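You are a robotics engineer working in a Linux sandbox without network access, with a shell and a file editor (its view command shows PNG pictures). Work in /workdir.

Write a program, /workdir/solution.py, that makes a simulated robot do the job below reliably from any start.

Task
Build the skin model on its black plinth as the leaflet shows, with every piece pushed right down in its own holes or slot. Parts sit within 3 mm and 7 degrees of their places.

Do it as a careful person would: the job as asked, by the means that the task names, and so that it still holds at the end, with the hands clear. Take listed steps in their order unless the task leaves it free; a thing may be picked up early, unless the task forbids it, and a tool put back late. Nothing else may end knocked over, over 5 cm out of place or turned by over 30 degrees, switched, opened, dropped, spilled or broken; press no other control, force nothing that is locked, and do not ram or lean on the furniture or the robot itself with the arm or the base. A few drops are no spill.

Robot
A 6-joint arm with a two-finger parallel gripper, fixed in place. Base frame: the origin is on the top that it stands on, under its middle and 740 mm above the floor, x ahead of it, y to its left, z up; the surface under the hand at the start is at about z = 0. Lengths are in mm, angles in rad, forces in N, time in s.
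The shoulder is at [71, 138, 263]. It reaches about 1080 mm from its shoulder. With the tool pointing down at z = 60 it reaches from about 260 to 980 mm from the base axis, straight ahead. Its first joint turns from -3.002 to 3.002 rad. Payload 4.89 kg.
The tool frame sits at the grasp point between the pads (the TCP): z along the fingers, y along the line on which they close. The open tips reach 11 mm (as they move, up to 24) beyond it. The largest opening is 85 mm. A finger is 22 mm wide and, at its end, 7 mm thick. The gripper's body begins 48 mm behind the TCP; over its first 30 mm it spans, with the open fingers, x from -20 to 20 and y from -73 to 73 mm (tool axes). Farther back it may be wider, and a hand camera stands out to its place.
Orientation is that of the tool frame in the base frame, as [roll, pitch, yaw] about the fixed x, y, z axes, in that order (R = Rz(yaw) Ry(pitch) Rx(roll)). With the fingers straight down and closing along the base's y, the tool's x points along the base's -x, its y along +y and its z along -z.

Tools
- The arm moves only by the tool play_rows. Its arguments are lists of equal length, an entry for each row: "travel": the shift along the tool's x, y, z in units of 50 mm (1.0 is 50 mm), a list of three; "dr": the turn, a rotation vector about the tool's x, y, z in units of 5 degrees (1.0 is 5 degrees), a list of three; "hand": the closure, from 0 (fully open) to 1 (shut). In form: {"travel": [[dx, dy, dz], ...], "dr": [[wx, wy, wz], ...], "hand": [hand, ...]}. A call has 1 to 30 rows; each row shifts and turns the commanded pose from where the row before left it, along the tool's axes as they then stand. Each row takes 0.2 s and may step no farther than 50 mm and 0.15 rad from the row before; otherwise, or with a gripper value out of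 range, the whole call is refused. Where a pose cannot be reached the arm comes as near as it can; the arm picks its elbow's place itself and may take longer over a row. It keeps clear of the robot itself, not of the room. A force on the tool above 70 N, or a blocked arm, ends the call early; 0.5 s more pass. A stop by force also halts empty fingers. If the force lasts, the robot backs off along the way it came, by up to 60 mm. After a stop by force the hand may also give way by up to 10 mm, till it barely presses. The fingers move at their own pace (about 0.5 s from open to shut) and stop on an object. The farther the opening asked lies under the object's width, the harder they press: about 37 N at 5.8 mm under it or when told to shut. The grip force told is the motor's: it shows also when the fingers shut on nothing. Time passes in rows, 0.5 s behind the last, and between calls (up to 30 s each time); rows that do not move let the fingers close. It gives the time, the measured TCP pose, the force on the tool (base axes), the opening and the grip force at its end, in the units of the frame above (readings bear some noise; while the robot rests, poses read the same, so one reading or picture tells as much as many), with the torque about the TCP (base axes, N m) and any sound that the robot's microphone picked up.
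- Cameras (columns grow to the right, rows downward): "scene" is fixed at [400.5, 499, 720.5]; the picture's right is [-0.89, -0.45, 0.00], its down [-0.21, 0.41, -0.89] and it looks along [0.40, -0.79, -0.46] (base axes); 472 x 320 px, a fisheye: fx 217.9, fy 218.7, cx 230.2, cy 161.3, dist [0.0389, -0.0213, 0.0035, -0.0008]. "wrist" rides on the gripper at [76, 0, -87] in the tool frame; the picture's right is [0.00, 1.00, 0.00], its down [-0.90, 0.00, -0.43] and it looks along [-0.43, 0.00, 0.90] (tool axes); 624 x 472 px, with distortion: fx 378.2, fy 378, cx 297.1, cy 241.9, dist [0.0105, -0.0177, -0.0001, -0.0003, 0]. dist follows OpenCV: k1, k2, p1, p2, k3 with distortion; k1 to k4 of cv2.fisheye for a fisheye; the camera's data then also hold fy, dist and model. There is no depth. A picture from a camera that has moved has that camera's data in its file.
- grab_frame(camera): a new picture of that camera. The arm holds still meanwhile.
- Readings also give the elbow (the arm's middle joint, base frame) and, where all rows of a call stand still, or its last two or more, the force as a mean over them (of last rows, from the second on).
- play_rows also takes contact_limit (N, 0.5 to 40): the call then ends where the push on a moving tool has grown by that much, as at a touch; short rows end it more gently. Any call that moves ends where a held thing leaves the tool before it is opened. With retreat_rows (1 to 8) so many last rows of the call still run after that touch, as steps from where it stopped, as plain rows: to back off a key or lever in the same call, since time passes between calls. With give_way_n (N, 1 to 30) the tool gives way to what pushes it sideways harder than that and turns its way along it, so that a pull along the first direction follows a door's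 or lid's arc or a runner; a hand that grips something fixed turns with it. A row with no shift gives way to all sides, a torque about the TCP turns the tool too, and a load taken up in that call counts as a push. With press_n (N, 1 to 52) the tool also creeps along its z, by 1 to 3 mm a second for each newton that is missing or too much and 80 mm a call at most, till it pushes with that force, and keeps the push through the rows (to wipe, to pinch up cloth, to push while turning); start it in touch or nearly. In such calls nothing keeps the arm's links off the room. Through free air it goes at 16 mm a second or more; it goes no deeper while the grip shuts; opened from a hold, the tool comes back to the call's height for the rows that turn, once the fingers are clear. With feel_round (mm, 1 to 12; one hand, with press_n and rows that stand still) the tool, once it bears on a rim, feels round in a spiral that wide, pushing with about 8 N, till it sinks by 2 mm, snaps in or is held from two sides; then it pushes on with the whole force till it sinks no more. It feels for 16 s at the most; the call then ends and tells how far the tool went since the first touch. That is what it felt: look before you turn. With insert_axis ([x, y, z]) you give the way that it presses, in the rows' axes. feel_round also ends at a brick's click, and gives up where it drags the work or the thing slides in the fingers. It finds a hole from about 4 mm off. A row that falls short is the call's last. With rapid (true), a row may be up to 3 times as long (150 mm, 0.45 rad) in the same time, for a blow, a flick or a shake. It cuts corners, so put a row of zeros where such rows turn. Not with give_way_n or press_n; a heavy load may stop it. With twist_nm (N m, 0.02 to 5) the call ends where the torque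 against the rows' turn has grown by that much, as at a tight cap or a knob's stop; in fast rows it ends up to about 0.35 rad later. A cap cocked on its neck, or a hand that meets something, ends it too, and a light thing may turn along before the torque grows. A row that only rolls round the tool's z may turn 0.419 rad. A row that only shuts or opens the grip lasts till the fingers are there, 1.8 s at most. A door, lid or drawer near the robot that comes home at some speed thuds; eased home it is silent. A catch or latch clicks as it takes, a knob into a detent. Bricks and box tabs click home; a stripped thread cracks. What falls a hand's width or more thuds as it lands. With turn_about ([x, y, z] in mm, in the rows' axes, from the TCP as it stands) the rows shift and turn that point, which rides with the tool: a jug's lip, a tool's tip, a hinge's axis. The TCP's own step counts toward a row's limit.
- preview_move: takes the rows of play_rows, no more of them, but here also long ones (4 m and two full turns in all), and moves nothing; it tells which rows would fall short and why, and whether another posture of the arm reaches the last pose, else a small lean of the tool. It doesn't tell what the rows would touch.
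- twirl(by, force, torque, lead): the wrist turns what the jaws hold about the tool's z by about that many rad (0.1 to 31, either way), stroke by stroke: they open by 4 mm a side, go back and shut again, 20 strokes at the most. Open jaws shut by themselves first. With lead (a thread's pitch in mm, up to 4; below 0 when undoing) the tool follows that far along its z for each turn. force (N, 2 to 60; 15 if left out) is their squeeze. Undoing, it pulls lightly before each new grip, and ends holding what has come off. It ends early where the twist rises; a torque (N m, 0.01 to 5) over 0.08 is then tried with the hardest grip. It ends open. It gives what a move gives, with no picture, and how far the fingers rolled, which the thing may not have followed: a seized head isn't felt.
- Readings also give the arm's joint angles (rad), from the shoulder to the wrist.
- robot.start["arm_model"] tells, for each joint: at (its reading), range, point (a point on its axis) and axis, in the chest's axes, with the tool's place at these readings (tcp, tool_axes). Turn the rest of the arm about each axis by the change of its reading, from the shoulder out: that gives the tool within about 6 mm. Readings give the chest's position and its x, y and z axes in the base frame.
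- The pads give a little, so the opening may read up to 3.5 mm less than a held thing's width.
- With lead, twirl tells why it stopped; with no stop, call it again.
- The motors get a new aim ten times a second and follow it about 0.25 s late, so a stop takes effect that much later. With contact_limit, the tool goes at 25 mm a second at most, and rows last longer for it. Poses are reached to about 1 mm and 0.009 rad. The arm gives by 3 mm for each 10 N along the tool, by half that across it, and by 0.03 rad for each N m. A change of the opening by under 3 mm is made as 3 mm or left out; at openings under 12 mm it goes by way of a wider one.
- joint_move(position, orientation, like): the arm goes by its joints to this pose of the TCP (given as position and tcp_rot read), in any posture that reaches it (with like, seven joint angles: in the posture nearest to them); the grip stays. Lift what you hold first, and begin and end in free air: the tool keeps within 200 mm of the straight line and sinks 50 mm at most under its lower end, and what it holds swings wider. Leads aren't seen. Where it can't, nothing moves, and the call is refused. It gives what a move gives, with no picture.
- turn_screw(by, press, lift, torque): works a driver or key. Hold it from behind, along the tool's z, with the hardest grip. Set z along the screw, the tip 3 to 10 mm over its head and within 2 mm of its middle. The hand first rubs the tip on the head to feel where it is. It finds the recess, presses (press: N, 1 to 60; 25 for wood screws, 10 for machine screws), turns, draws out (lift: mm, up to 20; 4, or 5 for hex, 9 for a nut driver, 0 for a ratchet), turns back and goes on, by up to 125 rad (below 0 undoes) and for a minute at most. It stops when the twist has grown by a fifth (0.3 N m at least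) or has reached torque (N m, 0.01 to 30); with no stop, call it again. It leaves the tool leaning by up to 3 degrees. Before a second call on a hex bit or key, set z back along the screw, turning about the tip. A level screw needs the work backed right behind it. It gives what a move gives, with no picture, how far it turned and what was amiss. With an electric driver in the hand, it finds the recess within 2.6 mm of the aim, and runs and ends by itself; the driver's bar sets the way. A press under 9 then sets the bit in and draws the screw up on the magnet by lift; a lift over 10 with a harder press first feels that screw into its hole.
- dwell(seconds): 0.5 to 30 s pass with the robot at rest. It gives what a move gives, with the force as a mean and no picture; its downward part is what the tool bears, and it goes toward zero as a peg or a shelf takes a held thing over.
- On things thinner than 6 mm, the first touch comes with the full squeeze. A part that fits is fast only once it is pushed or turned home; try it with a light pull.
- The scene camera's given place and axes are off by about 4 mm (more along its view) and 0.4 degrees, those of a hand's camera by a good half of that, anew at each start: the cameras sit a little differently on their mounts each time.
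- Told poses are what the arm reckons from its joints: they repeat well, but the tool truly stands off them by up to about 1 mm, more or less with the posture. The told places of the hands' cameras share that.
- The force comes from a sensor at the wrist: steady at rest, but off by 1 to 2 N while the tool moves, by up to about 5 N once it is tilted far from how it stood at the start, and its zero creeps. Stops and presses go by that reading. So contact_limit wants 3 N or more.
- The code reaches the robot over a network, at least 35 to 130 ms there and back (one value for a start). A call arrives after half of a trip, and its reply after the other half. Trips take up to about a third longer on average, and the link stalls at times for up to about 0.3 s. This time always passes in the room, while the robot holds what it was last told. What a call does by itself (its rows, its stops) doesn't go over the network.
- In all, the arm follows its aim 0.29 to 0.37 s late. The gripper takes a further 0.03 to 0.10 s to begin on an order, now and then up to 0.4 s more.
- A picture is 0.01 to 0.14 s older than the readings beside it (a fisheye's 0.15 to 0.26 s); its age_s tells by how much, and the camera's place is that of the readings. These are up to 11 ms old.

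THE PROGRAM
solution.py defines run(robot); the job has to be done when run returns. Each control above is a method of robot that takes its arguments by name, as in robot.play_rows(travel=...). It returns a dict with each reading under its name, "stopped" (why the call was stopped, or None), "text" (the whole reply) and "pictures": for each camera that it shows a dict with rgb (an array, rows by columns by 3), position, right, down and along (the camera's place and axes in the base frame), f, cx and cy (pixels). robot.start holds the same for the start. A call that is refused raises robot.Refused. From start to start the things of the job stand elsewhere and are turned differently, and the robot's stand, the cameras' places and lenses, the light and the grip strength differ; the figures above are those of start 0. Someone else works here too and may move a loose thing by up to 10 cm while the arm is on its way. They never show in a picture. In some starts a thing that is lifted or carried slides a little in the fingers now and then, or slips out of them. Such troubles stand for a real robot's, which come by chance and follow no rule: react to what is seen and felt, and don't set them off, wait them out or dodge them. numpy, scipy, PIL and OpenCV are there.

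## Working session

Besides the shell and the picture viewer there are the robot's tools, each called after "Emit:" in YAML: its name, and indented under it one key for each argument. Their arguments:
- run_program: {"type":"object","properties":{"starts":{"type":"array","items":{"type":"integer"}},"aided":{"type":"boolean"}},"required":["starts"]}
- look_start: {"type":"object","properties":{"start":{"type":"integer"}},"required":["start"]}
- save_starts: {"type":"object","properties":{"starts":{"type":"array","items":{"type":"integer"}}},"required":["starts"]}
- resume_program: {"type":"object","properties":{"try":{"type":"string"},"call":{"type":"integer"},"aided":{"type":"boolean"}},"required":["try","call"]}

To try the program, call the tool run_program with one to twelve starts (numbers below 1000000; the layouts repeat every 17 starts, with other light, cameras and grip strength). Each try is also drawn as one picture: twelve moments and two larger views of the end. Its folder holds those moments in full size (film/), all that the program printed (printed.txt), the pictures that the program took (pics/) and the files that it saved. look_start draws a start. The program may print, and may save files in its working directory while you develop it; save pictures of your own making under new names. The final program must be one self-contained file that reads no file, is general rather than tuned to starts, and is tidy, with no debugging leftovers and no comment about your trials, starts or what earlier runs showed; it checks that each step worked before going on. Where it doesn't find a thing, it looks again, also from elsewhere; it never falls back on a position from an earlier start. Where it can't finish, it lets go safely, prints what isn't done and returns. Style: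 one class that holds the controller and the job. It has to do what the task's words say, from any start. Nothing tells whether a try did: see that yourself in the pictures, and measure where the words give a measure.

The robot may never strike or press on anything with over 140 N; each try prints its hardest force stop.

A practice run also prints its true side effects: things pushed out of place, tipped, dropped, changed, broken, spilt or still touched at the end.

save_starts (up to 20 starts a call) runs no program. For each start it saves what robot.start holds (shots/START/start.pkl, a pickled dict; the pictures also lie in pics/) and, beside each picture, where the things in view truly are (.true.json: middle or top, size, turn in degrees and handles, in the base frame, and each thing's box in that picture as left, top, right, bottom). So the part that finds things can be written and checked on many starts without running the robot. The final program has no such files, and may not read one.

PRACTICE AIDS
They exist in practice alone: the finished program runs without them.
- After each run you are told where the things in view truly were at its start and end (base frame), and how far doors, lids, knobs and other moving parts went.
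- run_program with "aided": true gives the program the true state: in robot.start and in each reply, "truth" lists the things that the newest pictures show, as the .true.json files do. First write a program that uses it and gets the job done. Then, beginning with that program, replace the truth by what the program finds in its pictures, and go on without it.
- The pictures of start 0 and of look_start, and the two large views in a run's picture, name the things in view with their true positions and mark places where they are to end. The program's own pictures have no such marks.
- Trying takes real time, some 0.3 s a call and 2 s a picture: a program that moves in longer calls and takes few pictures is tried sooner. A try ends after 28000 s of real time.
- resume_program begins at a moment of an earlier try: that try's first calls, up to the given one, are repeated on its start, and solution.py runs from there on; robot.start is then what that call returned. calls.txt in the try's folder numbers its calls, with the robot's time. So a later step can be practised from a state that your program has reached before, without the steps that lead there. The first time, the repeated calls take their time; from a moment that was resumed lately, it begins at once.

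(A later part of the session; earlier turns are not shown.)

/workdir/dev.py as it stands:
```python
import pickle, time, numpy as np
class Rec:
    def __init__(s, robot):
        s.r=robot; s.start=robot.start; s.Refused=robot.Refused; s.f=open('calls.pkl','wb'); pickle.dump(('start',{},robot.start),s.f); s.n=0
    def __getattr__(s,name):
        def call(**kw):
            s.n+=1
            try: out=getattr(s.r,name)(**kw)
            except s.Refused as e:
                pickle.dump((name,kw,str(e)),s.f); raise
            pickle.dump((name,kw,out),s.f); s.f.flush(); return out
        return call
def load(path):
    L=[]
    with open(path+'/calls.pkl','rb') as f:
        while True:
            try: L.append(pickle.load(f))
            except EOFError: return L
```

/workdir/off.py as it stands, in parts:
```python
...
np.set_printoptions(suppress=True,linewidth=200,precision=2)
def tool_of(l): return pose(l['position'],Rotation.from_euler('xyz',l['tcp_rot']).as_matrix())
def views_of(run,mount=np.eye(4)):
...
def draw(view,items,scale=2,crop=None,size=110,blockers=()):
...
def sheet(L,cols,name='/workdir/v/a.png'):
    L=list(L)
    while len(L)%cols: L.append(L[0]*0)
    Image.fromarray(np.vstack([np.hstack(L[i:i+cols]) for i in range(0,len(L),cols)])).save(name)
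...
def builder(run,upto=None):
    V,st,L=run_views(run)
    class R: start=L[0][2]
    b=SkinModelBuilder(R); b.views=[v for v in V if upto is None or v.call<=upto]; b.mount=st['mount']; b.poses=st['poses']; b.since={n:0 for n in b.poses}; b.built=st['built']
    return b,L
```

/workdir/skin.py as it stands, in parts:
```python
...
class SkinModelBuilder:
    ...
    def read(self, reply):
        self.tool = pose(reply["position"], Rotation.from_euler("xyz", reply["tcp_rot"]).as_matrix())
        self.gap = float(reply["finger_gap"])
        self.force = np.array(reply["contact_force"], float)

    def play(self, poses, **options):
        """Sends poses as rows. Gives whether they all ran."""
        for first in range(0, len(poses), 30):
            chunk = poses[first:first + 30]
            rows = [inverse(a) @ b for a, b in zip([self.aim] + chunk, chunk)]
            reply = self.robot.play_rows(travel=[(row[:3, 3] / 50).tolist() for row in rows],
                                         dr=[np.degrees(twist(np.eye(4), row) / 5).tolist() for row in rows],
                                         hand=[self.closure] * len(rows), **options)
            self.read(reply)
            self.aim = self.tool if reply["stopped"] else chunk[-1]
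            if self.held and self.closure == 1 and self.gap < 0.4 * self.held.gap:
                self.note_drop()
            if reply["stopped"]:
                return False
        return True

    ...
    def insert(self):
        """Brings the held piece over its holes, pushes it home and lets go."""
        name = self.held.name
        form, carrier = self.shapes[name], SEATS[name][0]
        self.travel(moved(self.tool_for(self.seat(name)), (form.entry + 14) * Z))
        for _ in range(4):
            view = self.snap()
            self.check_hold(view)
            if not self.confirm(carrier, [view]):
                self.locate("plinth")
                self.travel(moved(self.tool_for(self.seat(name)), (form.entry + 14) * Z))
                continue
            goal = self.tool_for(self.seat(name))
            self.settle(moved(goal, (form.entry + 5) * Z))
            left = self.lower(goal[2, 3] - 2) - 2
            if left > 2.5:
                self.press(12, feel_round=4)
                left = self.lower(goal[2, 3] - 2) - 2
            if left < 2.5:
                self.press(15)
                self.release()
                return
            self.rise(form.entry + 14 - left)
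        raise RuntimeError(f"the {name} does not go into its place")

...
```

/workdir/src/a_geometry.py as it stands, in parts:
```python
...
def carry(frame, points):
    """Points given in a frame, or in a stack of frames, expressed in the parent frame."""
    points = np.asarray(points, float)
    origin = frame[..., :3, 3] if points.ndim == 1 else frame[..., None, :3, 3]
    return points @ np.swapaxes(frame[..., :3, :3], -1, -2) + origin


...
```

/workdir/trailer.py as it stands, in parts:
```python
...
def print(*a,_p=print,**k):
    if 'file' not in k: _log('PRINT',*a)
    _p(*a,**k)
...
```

```bash
cd /workdir && cat > t12.py <<'E'
from off import *
import sys
b,L=builder('012_start2'); V=b.views
F=b.shapes['mole']
ims=[]
for k in (56,57,58,59,60,61):
    v=V[k]
    c=np.array([498.4,193.2,17.7]) if k<59 else carry(v.tool,np.array([0,0,25.]))
    ims.append(draw(v,[],scale=4,crop=c,size=110))
    print(k,[ (t['centre'],t['size'],t['tilt']) for t in v.truth if 'mole' in t['name']],v.tool[:3,3])
sheet(ims,3)
E
rm -f v/a.png; python3 t12.py; grep -n -v "rows {" runs/012_start7/dev.txt | cut -c1-200 | sed -n 20,140p
```

```text
56 [([499.0, 193.0, 17.0], [17.0, 17.0, 25.0], 0)] [514.  208.9 137.7]
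57 [([499.0, 193.0, 17.0], [17.0, 17.0, 25.0], 0)] [483.4 204.3 138.7]
58 [([499.0, 193.0, 17.0], [17.0, 17.0, 25.0], 0)] [497.5 194.   88.3]
59 [([560.0, -57.0, 127.0], [17.0, 17.0, 25.0], 0)] [560.5 -56.3 153.8]
60 [([560.0, -58.0, 124.0], [17.0, 17.0, 25.0], 0)] [560.2 -57.7 150.9]
61 [([560.0, -58.0, 124.0], [17.0, 17.0, 25.0], 0)] [559.9 -57.4 150.9]
20:[25] search vein True [931.6 255.9  14.4] yaw 162.5 tilt 0.0 best 0.99 
21:[25] search artery True [735.9 319.7  15.1] yaw 123.3 tilt 0.0 best 0.97 
22:[25] leaflet_aside span [-0.48  3.14] d[58. -0.  0.] r[-0.  0.  0.] 
23:[29] confirm leaflet True v13 [397.  211.9 133.5] yaw 41.5 tilt 0.3 d[ 1.28 -4.56 -0.32] r[-0.    0.02  0.74] m[0.07 0.41 0.94 0.97] n[74 98 61 69] 
24:[40] confirm leaflet True v15 [437.3 254.  133.9] yaw 41.4 tilt 0.4 d[ 1.31 -0.1  -0.43] r[-0.02 -0.04  0.11] m[0.62 0.82] n[ 63 120] 
25:[46] calibrate d[-0.09 -1.59 -0.35] r[-0.03  0.27 -0.15] 
26:[50] confirm plinth True v20 [528.2 -38.3  49.4] yaw 135.3 tilt 0.1 d[-0.07  0.41  0.2 ] r[-0.01 -0.    0.  ] m[0.98 0.9  0.36 0.72] n[256 239  29  88] 
27:[54] confirm fat layer True v22 [ 297.1 -184.    19.2] yaw 45.6 tilt 0.0 d[ 0.13 -0.1   0.32] r[-0.03 -0.03  0.02] m[0.99 0.97 0.95 0.98 0.99] n[150 150  93 109 150] 
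28:[57] confirm fat layer True v23 [ 297.1 -184.    19.4] yaw 45.6 tilt 0.0 d[-0.05 -0.07  0.16] r[-0.   -0.    0.05] m[0.89 0.94 0.97 0.99] n[145  93 150 109] 
29:[61] settle [0.51 0.76 0.3 ] [ 0.14 -0.17  0.26] 
30:[62] lower left 0.0 F [-0.7  0.3  0.9] 
31:[63] grasp fat layer gap 56.2 lean 20 cost 3.7 tool [-52.8   0.   41.7] yaw -0.0 tilt 160.0 (10s)
32:[66] check_hold v24 gap 56.2 foot(tool) [0.06 0.1  0.21] rot [-0.05  0.06  0.17] m[0.78] n[100] m[0.77] n[101] slid [0.5 0.1 0.4] -0.1 
33:[66] confirm plinth True v24 [528.  -38.5  48.9] yaw 135.3 tilt 0.1 d[ 0.02  0.2  -0.49] r[0.   0.01 0.05] m[0.98 0.98 0.91 0.34] n[178 255 239  29] 
34:[67] settle [-0.3   0.4  -0.56] [-0.11  0.03  0.2 ] 
36:[68] lower left 81.5 F [-0.4  0.5 -3.2] 
39:[71] lower left 2.7 F [ 2.  -0.4 -1.7] 
41:[75] release fat layer d[1.28 0.84 0.61] r[ 0.06 -0.29  0.18] 
42:[79] confirm fat layer True v26 [511.7 -52.9  32.6] yaw 135.5 tilt 0.0 d[ 0.07 -0.08 -0.43] r[0.01 0.35 0.02] m[0.98 0.97] n[138 139] 
43:[79] confirm plinth True v26 [527.8 -38.5  48.6] yaw 135.2 tilt 0.1 d[ 0.15  0.12 -0.26] r[ 0.   -0.02 -0.07] m[0.87 0.68 0.98 0.95 0.9 ] n[217 210 178 252 207] 
44:[79] is_seated fat layer True v26 mid [1.2 0.6 0.4] tilt 0.0 t=176.5 real 197 
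45:[83] confirm dermis layer True v28 [ 355.9 -241.8   23.9] yaw 45.6 tilt 0.0 d[ 0.03 -0.08  0.26] r[ 0.01 -0.05  0.03] m[0.93 0.78 0.65 0.92 0.95] n[189 186 201 184 183] 
46:[87] confirm dermis layer True v29 [ 356.1 -241.7   23.9] yaw 45.6 tilt 0.0 d[ 0.21 -0.02  0.03] r[ 0.   -0.    0.04] m[0.63 0.69 0.93 0.95] n[258 199 184 183] 
47:[88] settle [0.11 0.13 0.83] [ 0.06  0.39 -0.21] 
48:[89] lower left -0.6 F [-0.1 -0.5  0.9] 
49:[90] grasp dermis layer gap 56.2 lean 0 cost 1.2 tool [-19.8   0.   38.4] yaw -0.0 tilt 180.0 (11s)
50:[93] check_hold v30 gap 56.2 foot(tool) [ 0.24 -0.07 -0.02] rot [-0.08  0.13  0.24] m[0.5] n[245] m[0.5] n[245] slid [ 1.3 -0.4 -0.7] 0.4 
51:[93] confirm plinth True v30 [527.1 -38.8  48.6] yaw 134.9 tilt 0.1 d[ 0.31  0.77 -0.02] r[ 0.   -0.   -0.32] m[0.55 0.97 0.93 0.9 ] n[ 68 178 252 207] 
52:[97] settle [-0.07 -0.95  0.58] [-0.23  0.05  0.23] (5s)
54:[98] lower left 52.4 F [-0.3 -0.3 -2.4] 
57:[101] lower left 1.7 F [ 1.2  0.3 -1.5] 
59:[105] release dermis layer d[ 0.92 11.1  -0.61] r[-0.04  0.3  -2.46] 
60:[109] confirm dermis layer True v32 [529.5 -86.8  67.8] yaw 132.6 tilt 0.0 d[0.84 0.09 1.33] r[ 0.11 -0.22  0.09] m[0.89 0.87] n[186 188] 
61:[109] is_seated dermis layer False v32 mid [ 1.8 11.1  0.7] tilt 0.0 t=246.4 real 310 
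62:[112] confirm dermis layer True v33 [529.4 -86.8  67.7] yaw 132.6 tilt 0.0 d[ 0.04  0.09 -0.02] r[-0.    0.    0.01] m[0.6  0.88 0.86] n[257 186 188] 
63:[115] settle [-0.29  0.36 -0.48] [ 0.06  0.1  -0.15] 
64:[116] lower left 1.0 F [-0.1 -0.2  0.5] 
65:[117] grasp dermis layer gap 56.2 lean 0 cost 0.9 tool [-19.8   0.   38.4] yaw -0.0 tilt 180.0 (13s)
66:[120] check_hold v34 gap 56.2 foot(tool) [ 0.09 -0.15 -0.12] rot [-0.17  0.04  0.04] m[0.56] n[246] m[0.54] n[246] slid [ 0.5 -0.3 -0.5] 0.3 
67:[120] confirm plinth False v34 [527.1 -38.8  48.6] yaw 134.9 tilt 0.1 d[0. 0. 0.] r[ 0. -0. -0.] m[0.14] n[96] 
68:[124] confirm plinth True v36 [520.6 -45.3  48.9] yaw 131.8 tilt 0.1 d[-0.12  9.18  0.28] r[ 0.    0.01 -3.15] m[0.   0.12 0.09 0.97 0.09] n[ 20  38 238  66  96] 
69:[126] check_hold v37 gap 56.2 foot(tool) [-0.22 -0.06 -0.28] rot [-0.16 -0.17  0.13] m[0.55] n[246] m[0.54] n[246] slid [ 0.6 -0.3 -1.3] 0.6 
70:[126] confirm plinth True v37 [520.6 -45.4  48.9] yaw 131.7 tilt 0.1 d[0.01 0.07 0.03] r[ 0.    0.   -0.07] m[0.85 1.   0.96] n[97 29 44] 
71:[128] settle [ 0.1   0.16 -0.75] [ 0.02 -0.07  0.14] 
73:[129] lower left 2.7 F [ 0.2  0.5 -1.4] (6s)
75:[133] release dermis layer d[ 0.17 -0.24  0.44] r[-0.18  0.03  0.14] (3s)
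76:[137] confirm dermis layer True v39 [529.6 -87.   67.5] yaw 132.1 tilt 0.0 d[ 0.3   0.22 -0.33] r[0.24 0.04 0.3 ] m[0.92 0.92] n[177 173] 
77:[137] confirm plinth True v39 [520.5 -45.1  48.5] yaw 131.7 tilt 0.1 d[ 0.22 -0.12 -0.41] r[ 0.02 -0.    0.01] m[0.99 0.92 0.84 1.   0.94] n[177 238  98  28  40] 
78:[137] is_seated dermis layer True v39 mid [0.3 0.1 0.5] tilt 0.0 t=293.7 real 371 
79:[141] confirm epidermis layer True v41 [ 415.4 -299.7   10.7] yaw 45.7 tilt 0.0 d[0.15 0.04 0.13] r[ 0.03 -0.02  0.06] m[0.87 0.92 0.73 0.87] n[171 175 207 170] 
80:[144] confirm epidermis layer True v42 [ 415.5 -299.7   10.7] yaw 45.7 tilt 0.0 d[ 0.07 -0.06 -0.02] r[-0.    0.   -0.01] m[0.76 0.74 0.89 0.92] n[205 207 171 175] 
81:[145] settle [ 0.34 -0.31  0.95] [-0.14 -0.15  0.05] 
82:[146] lower left 0.4 F [0.  0.1 1.2] 
83:[147] grasp epidermis layer gap 56.2 lean 0 cost 2.4 tool [ 0.2 -0.  29.4] yaw -0.0 tilt 180.0 (8s)
84:[150] check_hold v43 gap 56.2 foot(tool) [-0.1  -0.28 -0.11] rot [-0.05 -0.34 -0.03] m[0.67] n[225] m[0.68] n[225] slid [ 0.4 -0.4 -0.8] 0.1 
85:[150] confirm plinth True v43 [520.5 -45.3  48.8] yaw 131.7 tilt 0.1 d[-0.09  0.13  0.26] r[ 0.    0.01 -0.01] m[0.95 0.83 1.   0.96] n[191  97  29  40] 
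86:[151] settle [-0.02 -0.04  0.66] [-0.03  0.    0.23] 
88:[152] lower left 2.5 F [-0.1  0.5  2.4] (5s)
90:[156] release epidermis layer d[-0.33 -0.44  0.36] r[-0.22  0.25  0.23] (3s)
91:[160] confirm epidermis layer True v45 [ 556.6 -117.4   94.4] yaw 131.9 tilt 0.0 d[ 0.03  0.44 -0.14] r[ 0.26 -0.17 -0.02] m[0.89 0.84] n[173 172] 
92:[160] confirm plinth True v45 [520.4 -45.2  48.9] yaw 131.7 tilt 0.1 d[0.16 0.06 0.12] r[ 0.01  0.   -0.03] m[0.96 0.93 0.97 0.83 1.  ] n[165 207 190  97  29] 
93:[160] is_seated epidermis layer True v45 mid [-0.5 -0.1  0.1] tilt 0.0 t=333.3 real 420 
94:[164] confirm artery True v47 [736.2 319.4  13.9] yaw 123.1 tilt 0.0 d[-0.36 -0.11 -1.25] r[ 0.   -0.   -0.18] m[0.82 0.86 0.99 0.95] n[83 85 59 31] 
95:[167] confirm artery True v48 [736.1 319.2  13.8] yaw 123.2 tilt 0.0 d[-0.18  0.13 -0.07] r[ 0.   -0.    0.13] m[0.81 0.85 0.85 0.97] n[94 85 83 59] 
96:[170] settle [-0.05  0.01 -0.03] [-0.08 -0.3  -0.17] 
97:[171] lower left 0.4 F [-0.4  0.   1.2] 
98:[172] grasp artery gap 54.0 lean 0 cost 1.5 tool [ 0.   0.  38.4] yaw -0.0 tilt 180.0 (9s)
99:[176] check_hold v49 gap 54.0 foot(tool) [-9.66  0.    4.08] rot [  0.13 -13.17  -0.17] m[0.44] n[83] m[0.65] n[77] slid [-9.7  0.   4.1] -13.2 
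100:[176] confirm fat layer True v49 [505.4 -59.1  33.7] yaw 132.4 tilt 0.0 d[-1.67 -1.13  0.88] r[-0.03 -0.01  0.47] m[0.96 0.   0.   0.  ] n[49  0  0  0] 
101:[178] settle [0.15 0.31 0.4 ] [-0.12 -0.14  0.13] 
103:[179] lower left 7.1 F [ 0.2 -0.2  1.7] (3s)
105:[182] lower left -2.4 F [ 0.4 -0.4  1.7] (4s)
107:[186] release artery d[-4.18 -1.2  -4.1 ] r[0.09 0.22 0.09] (4s)
108:[190] confirm artery True v51 [454.   -4.7  49.8] yaw -47.4 tilt 0.0 d[4.39 0.   2.85] r[-0.09 -0.22  0.05] m[0.95 0.93] n[48 77] 
109:[190] confirm fat layer True v51 [505.6 -58.8  32.9] yaw 133.0 tilt 0.0 d[ 0.07 -0.42 -0.77] r[-0.   -0.    0.61] m[0.99 0.92 0.76 0.   0.  ] n[37 81 12  0  0] 
110:[190] is_seated artery True v51 mid [-0.3  0.8 -0.5] tilt 0.0 t=396.5 real 543 
111:[194] confirm vein True v53 [931.5 255.4  13.7] yaw 162.4 tilt 0.0 d[-0.14  0.55 -0.72] r[-0.   -0.   -0.09] m[0.89 0.99 0.93 1.  ] n[81 55 57 53] 
112:[197] confirm vein True v54 [931.6 255.3  13.7] yaw 162.3 tilt 0.0 d[-0.04  0.06 -0.04] r[ 0.   -0.   -0.06] m[0.97 0.99 0.89 0.93] n[90 55 81 57] 
113:[198] settle [-0.06  0.06  0.48] [-0.14 -0.13 -0.31] 
114:[199] lower left 0.1 F [-0.3 -0.6  1.2] 
115:[200] grasp vein gap 54.0 lean 20 cost 1.8 tool [ 5.8  0.  37.3] yaw 180.0 tilt 160.0 (7s)
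116:[204] check_hold v55 gap 54.0 foot(tool) [ 0.31 -0.01  0.42] rot [ 0.09 -0.2  -0.11] m[0.97] n[36] m[1.] n[39] slid [-0.2 -0.   2.1] 1.9 
117:[204] confirm fat layer True v55 [504.4 -59.3  33.1] yaw 132.5 tilt 0.0 d[0.52 1.2  0.15] r[-0.    0.   -0.57] m[0.99 0.87 0.   0.  ] n[34 13  0  0] 
118:[206] settle [ 0.36 -0.14  0.04] [-0.12 -0.08  0.07] 
119:[207] lower left 0.9 F [0.7 0.2 2.4] (3s)
121:[211] release vein d[ 0.49 -0.17  0.52] r[-0.07 -0.2   0.09] 
122:[215] confirm vein True v57 [431.7  20.1  50.3] yaw -47.7 tilt 0.0 d[-0.11  0.05 -0.59] r[ 0.07  0.2  -0.28] m[0.94 0.97] n[56 54] 
123:[215] confirm fat layer True v57 [504.6 -59.3  32.8] yaw 132.4 tilt 0.0 d[-0.22 -0.11 -0.31] r[ 0.   -0.   -0.03] m[0.94 0.89 0.   0.   0.  ] n[51 36  0  0  0] 
124:[215] is_seated vein True v57 mid [-0.2  0.3  0.2] tilt 0.0 t=443.5 real 593 
125:[219] confirm mole True v59 [831.4 109.2  17.7] yaw -150.4 tilt 3.5 d[ 0.18 -0.52  0.27] r[-3.5   0.33  0.  ] m[0.87 0.87 0.99 0.  ] n[35 34 18  0] 
126:[222] confirm mole True v60 [831.4 109.1  17.4] yaw -150.4 tilt 0.0 d[ 0.06  0.89 -0.22] r[ 3.5  -0.33  0.01] m[0.98 0.86 0.88 0.99] n[39 34 34 18] 
127:[223] settle [ 0.28 -0.25  0.28] [ 0.29  0.06 -0.05] 
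128:[224] lower left -0.0 F [0.1 0.  1.2] 
129:[225] grasp mole gap 16.9 lean 0 cost 5.5 tool [ 0.   0.  37.8] yaw -90.0 tilt 180.0 (8s)
130:[228] check_hold v61 gap 16.6 foot(tool) [ 2.27 -0.13 -3.58] rot [ 0.   -0.04  0.  ] m[0.65] n[29] m[0.89] n[27] slid [ 2.3 -0.1 -3.6] -0.0 
131:[228] confirm epidermis layer True v61 [ 556.6 -117.3   94.7] yaw 132.1 tilt 0.0 d[ 0.11 -0.08  0.31] r[-0.    0.    0.15] m[0.67 0.86 0.89 0.9 ] n[176 172 173 153] 
132:[229] settle [0.02 0.17 0.44] [ 0.25 -0.04 -0.36] 
134:[230] lower left 18.9 F [0.3 0.2 1.3] (4s)
137:[233] lower left 6.6 F [ 0.2 -0.3  1.1] (5s)
138:[235] check_hold v62 gap 16.6 foot(tool) [-0.07  0.13 -0.12] rot [-0.    0.05  0.  ] m[0.82] n[28] m[0.9] n[37] slid [ 9.5  0.1 -4.9] 25.3 
139:[235] confirm epidermis layer True v62 [ 556.6 -117.4   94.6] yaw 132.0 tilt 0.0 d[-0.12  0.12 -0.11] r[-0.    0.   -0.09] m[0.64 0.63 0.85 0.87] n[176 175 172 173] 
140:[236] settle [ 0.19  0.16 -0.03] [ 0.4   0.06 -0.27] 
142:[237] lower left 19.0 F [0.3 0.1 1.6] (4s)
145:[240] lower left 7.1 F [-0.1  0.4  1. ] (5s)
146:[242] check_hold v63 gap 16.6 foot(tool) [ 8.77  0.18 -3.99] rot [-0.04 22.8   0.02] m[0.81] n[27] m[0.92] n[34] slid [ 8.8  0.2 -4. ] 22.8 
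147:[242] confirm epidermis layer True v63 [ 556.6 -117.4   94.7] yaw 131.9 tilt 0.0 d[0.   0.02 0.15] r[ 0.    0.   -0.07] m[0.69 0.67 0.61 0.85] n[165 176 176 172] 
148:[243] settle [ 0.06 -0.05 -0.04] [0.09 0.17 0.11] 
150:[244] lower left 18.8 F [ 0.2 -0.8  1.4] (3s)
153:[247] lower left 12.9 F [ 0.7 -0.5  0.4] (3s)
154:[249] check_hold v64 gap 16.6 foot(tool) [0. 0. 0.] rot [0. 0. 0.] m[0.31] n[35] m[0.4] n[41] slid [0.5 0.  1.7] 15.1 
155:[249] confirm epidermis layer True v64 [ 556.7 -117.3   94.7] yaw 131.9 tilt 0.0 d[ 0.04 -0.22 -0.04] r[-0.    0.   -0.02] m[0.6  0.7  0.67 0.65] n[193 168 176 177] 
156:[250] settle [ 0.12 -0.12  0.2 ] [-0.   -0.24  0.17] 
158:[251] lower left 11.6 F [ 0.4 -1.   1.5] 
161:[254] lower left 10.0 F [ 1.2 -0.1  1.3] (5s)
162:[255] PRINT Trying again: the mole does not go into its place.
163:[257] check_hold v65 gap 16.6 foot(tool) [-0.49 -0.03  2.01] rot [-0.02  9.86  0.01] m[0.32] n[37] m[0.45] n[39] slid [-0.5 -0.   2. ] 9.9 
164:[257] confirm epidermis layer True v65 [ 556.  -116.5   94.9] yaw 131.7 tilt 0.0 d[1.06 0.06 0.25] r[ 0.   -0.01 -0.15] m[0.72] n[195] 
165:[258] settle [-0.22  0.02  0.2 ] [ 0.23 -0.2   0.12] 
167:[259] lower left 7.5 F [ 0.8 -1.2  1.7] (4s)
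170:[262] lower left 7.5 F [ 0.4 -0.8  1.1] (4s)
171:[264] check_hold v66 gap 16.6 foot(tool) [-0.21 -0.02 -0.13] rot [-0.03  0.03  0.02] m[0.47] n[39] m[0.51] n[38] slid [-3.4 -0.1  2.9] -4.9 
```

View /workdir/v/a.png

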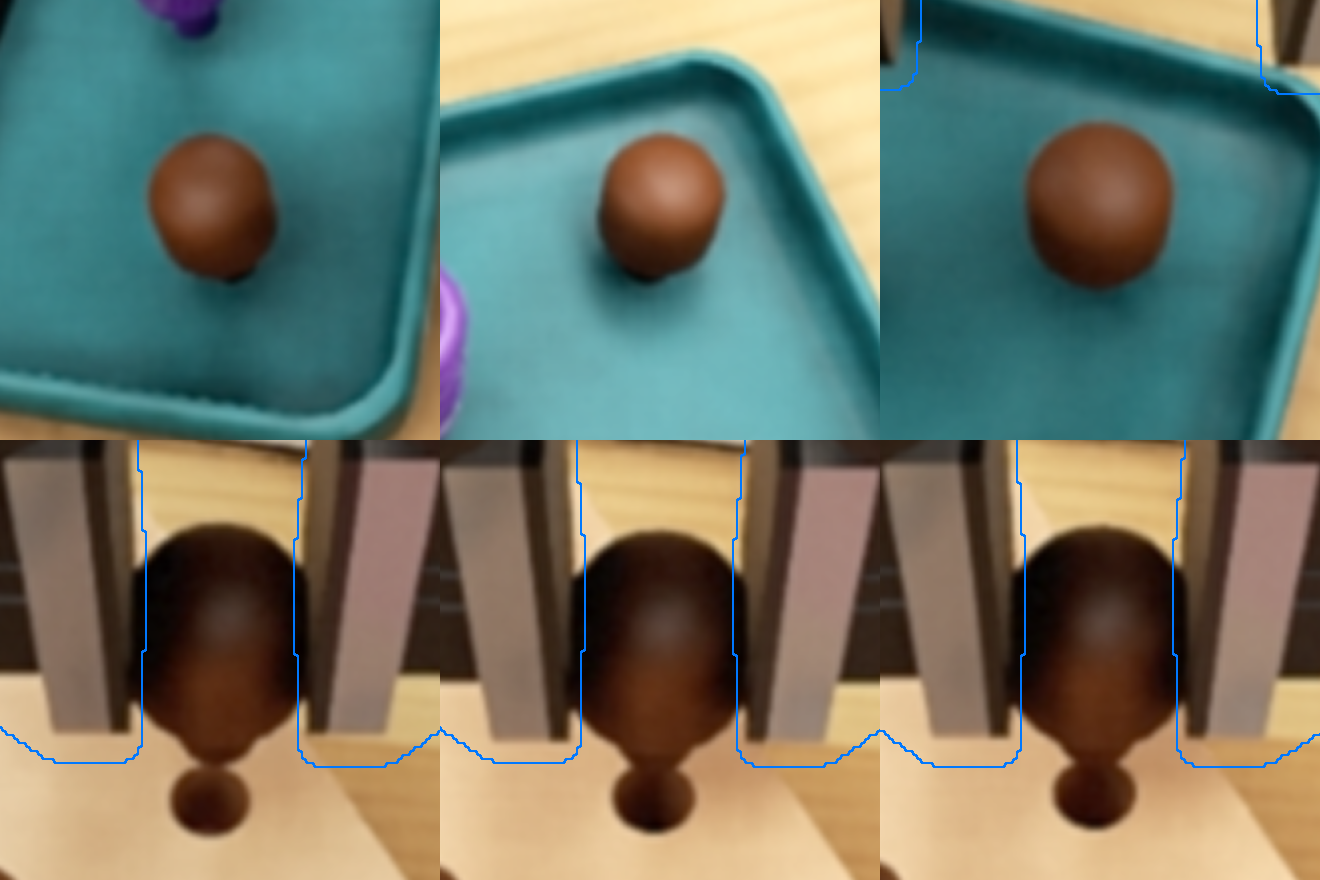

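```bash
cd /workdir && cat > t13.py <<'E'
from off import *
import sys
for run in sys.argv[1:]:
    L=dev.load('runs/'+run); last=None; seen=0
    for i,(n,kw,o) in enumerate(L):
        if n=='play_rows' and 'feel_round' in kw and seen<7:
            seen+=1
            print(run,i,np.round(np.array(o['position'])-last['position'],1),round(o['time_s']-last['time_s'],1),o['contact_force'],o['text'][-330:].replace('\n',' ') if seen<2 else o['stopped'][:80])
        if isinstance(o,dict) and 'position' in o: last=o
L=dev.load('runs/012_start7'); print(L[99][2]['text']); print(L[98][2]['text'])
E
python3 t13.py 012_start2 012_start7 012_start5 012_start0 | cut -c1-420; grep -v "rows {" runs/012_start5/dev.txt | cut -c1-200 | sed -n 24,130p | grep -v settle
```

```text
012_start2 67 [ -4.    2.8 -38.1] 9.5 [0.2, 0.0, -0.9] nts allow a turn about the tool's z of: [1.571, -4.363] the tool went since the first touch: [-4.4, 2.6, -0.3] chest position: [-0.1, -0.0, 263.0] chest axes: [[1.0, 0.0, -0.0001], [0.0, 1.0, 0.0], [0.0001, 0.0, 1.0]] stopped in row 5: it sank and bears again, or is held from two sides; the commanded pose is now the measured one
012_start2 208 [  0.1   0.5 -12.2] 4.1 [-0.5, 0.2, 1.5] stopped in row 5: it sank and bears again, or is held from two sides; the comman
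012_start2 215 [  0.1   0.9 -12. ] 3.8 [0.0, 0.9, 1.3] stopped in row 5: it sank and bears again, or is held from two sides; the comman
012_start2 225 [  0.3   1.3 -11.8] 3.7 [0.3, -0.1, 1.7] stopped in row 5: it sank and bears again, or is held from two sides; the comman
012_start2 232 [  0.2   2.4 -11.9] 4.8 [-0.2, 0.4, 1.0] stopped in row 5: it sank and bears again, or is held from two sides; the comman
012_start2 241 [ -0.2  -0.1 -11.2] 3.3 [0.1, 0.2, 1.6] stopped in row 5: it sank and bears again, or is held from two sides; the comman
012_start2 248 [  0.3   0.3 -11. ] 2.7 [0.1, 0.6, 1.1] stopped in row 5: it sank and bears again, or is held from two sides; the comman
012_start7 69 [ -1.1   0.2 -78.9] 24.3 [2.2, -2.7, -1.3] p: 56.2 gripper_force: 33.7 joint angles: [-0.501, 0.534, 0.0, 1.941, 2.133, 1.478, 0.253] elbow: [253.1, -98.1, 629.1] joints allow a turn about the tool's z of: [2.793, -3.316] the tool went since the first touch: [-1.2, 0.2, 0.0] chest position: [0.0, 0.0, 263.0] chest axes: [[1.0, 0.0, 0.0], [0.0, 1.0, 0.0], [0.0, 0.0, 1.0]]
[35] confirm plinth True v16 [ 406.4 -438.3   48.9] yaw -170.2 tilt 0.1 d[-0.18 -0.26 -0.55] r[ 0.01  0.   -0.04] m[0.94 0.98 0.72 0.69] n[249 260  61 163] 
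[39] confirm fat layer True v18 [ 331.9 -723.2   18.7] yaw 91.3 tilt 0.0 d[ 0.12  0.03 -0.29] r[-0.02  0.    0.02] m[0.96 0.96 0.86 0.91 0.96] n[126 153 127 173 121] 
[42] confirm fat layer True v19 [ 331.9 -723.2   19. ] yaw 91.3 tilt 0.0 d[0.03 0.08 0.27] r[ 0.    0.01 -0.03] m[0.8  0.85 0.91 0.96] n[123 127 173 121] 
[46] lower left 0.2 F [-0.2 -0.1  0.4] 
[47] grasp fat layer gap 55.9 lean 0 cost 1.9 tool [-38.5   0.   45.4] yaw -0.0 tilt 180.0 (11s)
[50] check_hold v20 gap 55.9 foot(tool) [ 0.58 -0.47  0.35] rot [-0.16  0.03 -0.05] m[0.65] n[109] m[0.78] n[111] slid [ 0.6 -0.5  0.3] 0.0 
[50] confirm plinth True v20 [ 406.4 -438.1   48.6] yaw -170.1 tilt 0.1 d[-0.08 -0.17 -0.33] r[ 0.01 -0.01  0.08] m[0.93 0.98 0.97 0.71] n[153 260 249  62] 
[53] lower left 81.8 F [-0.1 -0.7 -2.3] 
[56] lower left 2.9 F [-0.5  0.3 -0.8] 
[60] release fat layer d[ 0.13 -0.01  0.64] r[-0.24 -0.12  0.26] 
[64] confirm fat layer True v22 [ 409.7 -459.    33.2] yaw -169.9 tilt 0.0 d[0.14 0.12 0.44] r[0.2  0.2  0.01] m[0.87 0.94] n[141 136] 
[64] confirm plinth True v22 [ 406.5 -438.3   48.5] yaw -170.2 tilt 0.1 d[-0.01  0.13 -0.07] r[ 0.    0.   -0.02] m[0.95 0.97 0.97 0.99 0.97] n[221 244 144 252 215] 
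[64] is_seated fat layer True v22 mid [0.3 0.  1.1] tilt 0.0 t=132.5 real 154 
[68] confirm dermis layer True v24 [ 414.1 -721.3   23.8] yaw 91.4 tilt 0.0 d[-0.03  0.21 -0.27] r[0.03 0.01 0.08] m[0.89 0.94 0.72 0.79 0.88] n[183 184 190 187 172] 
[71] confirm dermis layer True v25 [ 414.  -721.3   23.9] yaw 91.4 tilt 0.0 d[0.08 0.11 0.13] r[-0.    0.   -0.03] m[0.7  0.72 0.77 0.89] n[257 191 187 172] 
[76] lower left -0.3 F [0.4 0.  0.4] 
[77] grasp dermis layer gap 55.9 lean 0 cost 0.9 tool [-19.8   0.   38.4] yaw -0.0 tilt 180.0 (10s)
[80] check_hold v26 gap 55.9 foot(tool) [ 0.22 -0.05  0.04] rot [-0.11  0.27  0.17] m[0.5] n[252] m[0.56] n[255] slid [ 0.7 -0.5 -0.3] 0.7 
[80] confirm plinth True v26 [ 406.5 -438.3   48.9] yaw -170.2 tilt 0.1 d[-0.05  0.05  0.34] r[ 0.    0.   -0.02] m[0.97 0.98 0.99 0.97] n[105 144 252 244] 
[83] lower left 51.7 F [-0.1  2.5 -3. ] 
[86] lower left 2.7 F [ 0.1  0.  -1.2] 
[90] release dermis layer d[-1.43 -0.75  0.41] r[ 0.1   0.09 -0.55] 
[94] confirm dermis layer True v28 [ 447.6 -452.9   67.8] yaw -170.3 tilt 0.0 d[0.89 1.1  0.07] r[-0.15 -0.02  0.48] m[0.85 0.85] n[174 176] 
[94] confirm plinth True v28 [ 406.5 -438.2   48.7] yaw -170.2 tilt 0.1 d[ 0.02 -0.09 -0.15] r[ 0.01  0.   -0.02] m[0.97 0.99 0.97 0.98 0.98] n[155 210 105 144 241] 
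[94] is_seated dermis layer True v28 mid [-0.5  0.4  0.6] tilt 0.0 t=181.7 real 206 
[98] confirm epidermis layer True v30 [ 497.1 -719.3   10.8] yaw 91.5 tilt 0.0 d[ 0.03  0.03 -0.26] r[-0.   -0.04  0.09] m[0.76 0.74 0.75 0.94] n[172 171 207 141] 
[101] confirm epidermis layer True v31 [ 497.1 -719.3   10.9] yaw 91.5 tilt 0.0 d[-0.01  0.03  0.09] r[ 0.    0.   -0.03] m[0.79 0.76 0.74 0.75] n[209 207 171 172] 
[103] lower left -0.0 F [ 0.2 -0.2  0.7] 
[104] grasp epidermis layer gap 55.9 lean 0 cost 2.3 tool [ 0.2 -0.  29.4] yaw -0.0 tilt 180.0 (8s)
[107] check_hold v32 gap 55.9 foot(tool) [ 0.63 -0.77 -0.27] rot [-0.14  0.29 -0.08] m[0.56] n[228] m[0.76] n[228] slid [ 0.6 -0.8 -0.3] 0.3 
[107] confirm plinth True v32 [ 406.6 -438.2   48.7] yaw -170.2 tilt 0.1 d[-0.13  0.05 -0.01] r[ 0.01 -0.    0.01] m[0.98 0.98 0.97 0.98] n[190 105 144 241] 
[109] lower left 2.9 F [0.3 0.2 1.3] (4s)
[113] release epidermis layer d[-0.07  0.14  0.98] r[-0.01 -0.04  0.17] (4s)
[117] confirm epidermis layer True v34 [ 486.6 -446.2   95.2] yaw -170.3 tilt 0.0 d[0.14 0.35 0.04] r[-0.07  0.11 -0.29] m[0.76 0.86] n[174 175] 
[117] confirm plinth True v34 [ 406.6 -438.3   48.9] yaw -170.3 tilt 0.1 d[0.02 0.08 0.19] r[ 0.    0.01 -0.07] m[0.99 0.84 0.98 0.99 0.96] n[102 199 190 105 144] 
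[117] is_seated epidermis layer True v34 mid [0.  0.3 0.8] tilt 0.0 t=222.8 real 256 
[121] confirm artery True v36 [ 473.4 -104.4   20.6] yaw 167.9 tilt 0.0 d[-0.16 -0.38 -0.97] r[-0.    0.   -0.13] m[0.97 0.93 0.87 0.97] n[59 56 34 29] 
[124] confirm artery True v37 [ 473.5 -104.3   20.7] yaw 167.8 tilt 0.0 d[-0.08 -0.19  0.1 ] r[-0.   -0.   -0.09] m[0.7  0.94 0.96 0.84] n[91 56 59 34] 
[128] lower left -0.3 F [-0.4 -0.4  1.4] 
[129] grasp artery gap 54.0 lean 0 cost 1.3 tool [ 0.   0.  38.4] yaw -0.0 tilt 180.0 (9s)
[132] check_hold v38 gap 54.0 foot(tool) [-0.29  0.   -0.04] rot [-0.05 -0.15  0.06] m[0.73] n[79] m[0.74] n[86] slid [-0.5  0.   2.5] 5.1 
[132] confirm fat layer True v38 [ 410.5 -456.7   33.3] yaw -170.9 tilt 0.0 d[-1.04 -2.23 -0.31] r[-0.03 -0.02 -0.92] m[0.92] n[49] 
[134] lower left 2.1 F [0.3 0.3 1.6] (4s)
[138] release artery d[-0.15 -0.18 -0.14] r[ 0.44  0.26 -0.04] 
[142] confirm artery True v40 [ 336.  -468.9   50.1] yaw 9.3 tilt 0.0 d[-0.3  -0.1  -0.38] r[-0.44 -0.26  0.25] m[0.77 0.61] n[58 79] 
[142] confirm fat layer True v40 [ 410.6 -458.    33.2] yaw -171.5 tilt 0.0 d[ 0.14  1.28 -0.04] r[-0.   0.  -0.6] m[0.7  0.97 0.7 ] n[56 61 15] 
[142] is_seated artery True v40 mid [ 0.3 -0.2 -0.5] tilt 0.0 t=267.7 real 306 
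[146] confirm vein True v42 [441.   25.6  14. ] yaw 69.8 tilt 0.0 d[-7.46  0.52  1.62] r[ 1.84 20.98  0.14] m[0.88 0.98] n[82 87] 
[149] confirm vein True v43 [441.1  25.7  14.1] yaw 69.7 tilt 0.0 d[ 0.12 -0.12  0.12] r[ 0.    0.   -0.02] m[0.93 0.97 0.88] n[64 87 82] 
[153] lower left 0.2 F [-0.3  1.   0.8] 
[154] grasp vein gap 54.0 lean 10 cost 1.3 tool [ 2.4  0.  35.1] yaw 180.0 tilt 170.0 (9s)
[157] check_hold v44 gap 54.0 foot(tool) [ 0.03 -0.02  0.14] rot [ 0.08 -0.17 -0.09] m[0.47] n[73] m[0.48] n[84] slid [-1.4 -0.   5.2] 7.0 
[157] confirm fat layer True v44 [ 410.4 -457.3   33.1] yaw -171.1 tilt 0.0 d[ 0.07 -0.7  -0.11] r[0.   0.   0.43] m[0.99 0.71 0.63 0.99] n[58 14 56 61] 
[160] lower left 1.5 F [0.5 0.  1.4] (6s)
[164] release vein d[ 0.08 -0.04 -0.75] r[-0.15 -0.05  0.23] (3s)
[168] confirm vein True v46 [ 304.1 -474.6   50.2] yaw 9.3 tilt 1.7 d[-0.22 -0.5   0.52] r[0.27 1.7  0.15] m[0.64 0.73] n[76 72] 
[168] confirm fat layer True v46 [ 409.9 -457.6   34.6] yaw -171.1 tilt 0.0 d[0.51 0.17 1.43] r[ 0.    0.   -0.06] m[0.88 0.33 0.   0.51 1.  ] n[47 38  0 25 34] 
[168] is_seated vein True v46 mid [-0.8  0.5 -1.7] tilt 1.7 t=314.7 real 361 
[172] confirm mole True v48 [ 471.4 -219.3   17.7] yaw -29.9 tilt 0.0 d[-0.14  0.71 -0.44] r[ 0. -0.  0.] m[0.93 0.92 0.67 0.99] n[33 34 48 29] 
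[176] confirm mole True v49 [ 471.4 -219.2   17.5] yaw -29.9 tilt 0.0 d[-0.01  0.1  -0.19] r[-0.  0.  0.] m[0.98 0.92 0.87 0.74] n[39 34 33 47] 
[179] lower left -0.4 F [ 0.4 -0.2  0.6] 
[180] grasp mole gap 16.7 lean 0 cost 5.5 tool [ 0.   0.  37.8] yaw 30.0 tilt 180.0 (11s)
[183] check_hold v50 gap 16.7 foot(tool) [ 1.38 -0.35 -1.72] rot [0.01 0.05 0.  ] m[0.75] n[29] m[0.88] n[29] slid [ 1.4 -0.4 -1.7] 0.1 
[183] confirm epidermis layer True v50 [ 486.5 -446.3   95. ] yaw -170.2 tilt 0.0 d[ 0.08  0.08 -0.22] r[ 0.   -0.    0.16] m[0.73 0.76 0.83 0.81] n[179 174 175 146] 
[185] lower left 15.6 F [0.2 0.3 1. ] (4s)
[188] lower left 4.5 F [ 0.4 -0.6  1.3] (5s)
[192] release mole d[0.55 1.04 2.49] r[-0.25 -0.07 -0.45] (4s)
[196] confirm mole True v52 [ 488.  -460.9  103.1] yaw 114.4 tilt 0.0 d[-1.01 -0.33 -1.85] r[0.25 0.08 0.  ] m[1. 1.] n[30 31] 
[196] confirm epidermis layer True v52 [ 486.5 -446.4   94.8] yaw -170.2 tilt 0.0 d[ 0.07  0.12 -0.12] r[-0.    0.   -0.05] m[0.73 0.84 0.71 0.71] n[166 163 162 157] 
[196] is_seated mole True v52 mid [0.5 0.5 0.8] tilt 0.0 t=366.5 real 438 
[203] search oil gland True [359.9 -91.7  23. ] yaw -0.0 tilt 0.2 best 0.67 
[207] confirm oil gland True v57 [360.3 -91.4  22.3] yaw -0.0 tilt 0.0 d[ 0.41  0.3  -0.68] r[-0.11 -0.18  0.  ] m[0.74 0.88 0.68 0.63] n[41 41 24 24] 
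[210] confirm oil gland True v58 [360.3 -91.3  22.3] yaw -0.0 tilt 0.0 d[ 0.02  0.06 -0.03] r[ 0. -0. -0.] m[0.81 0.78 0.9  0.69] n[49 41 41 24] 
[212] lower left 0.2 F [0.4 0.3 0.6] 
[213] grasp oil gland gap 16.7 lean 0 cost 3.1 tool [ 0.   0.  39.8] yaw -135.0 tilt 180.0 (8s)
[217] check_hold v59 gap 16.7 foot(tool) [0. 0. 0.] rot [0. 0. 0.] m[0.3] n[33] m[0.37] n[26] slid [-1.  -0.2 -4. ] -8.1 
[217] confirm dermis layer True v59 [ 448.  -452.9   68.4] yaw -170.1 tilt 0.0 d[-0.29 -0.02  0.39] r[-0.02 -0.    0.18] m[0.72 0.58 0.67 0.65] n[ 60  71 111  81] 
[222] lower left 1.7 F [0.4 0.1 2.4] (5s)
[226] release oil gland d[ 0.23 -0.25 -0.31] r[ 0.11 -0.06  0.14] 
[230] confirm oil gland True v61 [ 415.2 -445.3   92.8] yaw 115.0 tilt 0.0 d[ 0.08  0.73 -1.33] r[-0.11  0.06  0.  ] m[0.63 0.56] n[37 39] 
[230] confirm dermis layer True v61 [ 447.9 -452.5   68.5] yaw -169.9 tilt 0.0 d[ 0.01 -0.42  0.06] r[0.   0.   0.24] m[0.68 0.79 0.4  0.76 0.56] n[66 80 45 43 88] 
[230] is_seated oil gland True v61 mid [ 0.5  0.1 -1.7] tilt 0.0 t=430.7 real 511 
[234] confirm nerve ending True v63 [434.6 -59.2  29.7] yaw -29.6 tilt 0.0 d[-0.21  0.63  0.25] r[-0.    0.01  0.  ] m[0.7  0.92 0.79 0.86 0.88] n[37 37 57 62 50] 
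[237] confirm nerve ending True v64 [434.5 -59.2  30. ] yaw -29.6 tilt 0.0 d[-0.07 -0.01  0.23] r[ 0. -0. -0.] m[0.82 0.76 0.86 0.88] n[46 58 62 51] 
[239] lower left 0.0 F [ 0.7 -0.4  1.1] 
[240] grasp nerve ending gap 16.5 lean 0 cost 2.1 tool [ 0.   0.  40.8] yaw -165.0 tilt 180.0 (9s)
[243] check_hold v65 gap 16.5 foot(tool) [-1.29  0.1   0.59] rot [ 0.04 -4.35  0.  ] m[0.26] n[29] m[0.46] n[29] slid [-1.3  0.1  0.6] -4.4 
[243] confirm dermis layer True v65 [ 447.8 -451.8   68.7] yaw -169.4 tilt 0.0 d[ 0.01 -0.73  0.18] r[-0.   -0.    0.52] m[0.74 0.72 0.86 0.58] n[59 45 43 89] 
[247] lower left 16.8 F [-0.1 -0.9  1.1] (3s)
[250] lower left 5.7 F [ 0.3 -0.7  0.7] (4s)
[252] check_hold v66 gap 16.5 foot(tool) [-0.3   0.03 -0.13] rot [ 0.01 -0.31 -0.  ] m[0.61] n[26] m[0.54] n[28] slid [ 2.4  0.  -1.9] 1.6 Traceback (most recent call last):
  File "/workdir/t13.py", line 8, in <module>
    print(run,i,np.round(np.array(o['position'])-last['position'],1),round(o['time_s']-last['time_s'],1),o['contact_force'],o['text'][-330:].replace('\n',' ') if seen<2 else o['stopped'][:80])
                                                                                                                                                                              ~~~~~~~~~~~~^^^^^
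TypeError: 'NoneType' object is not subscriptable
```

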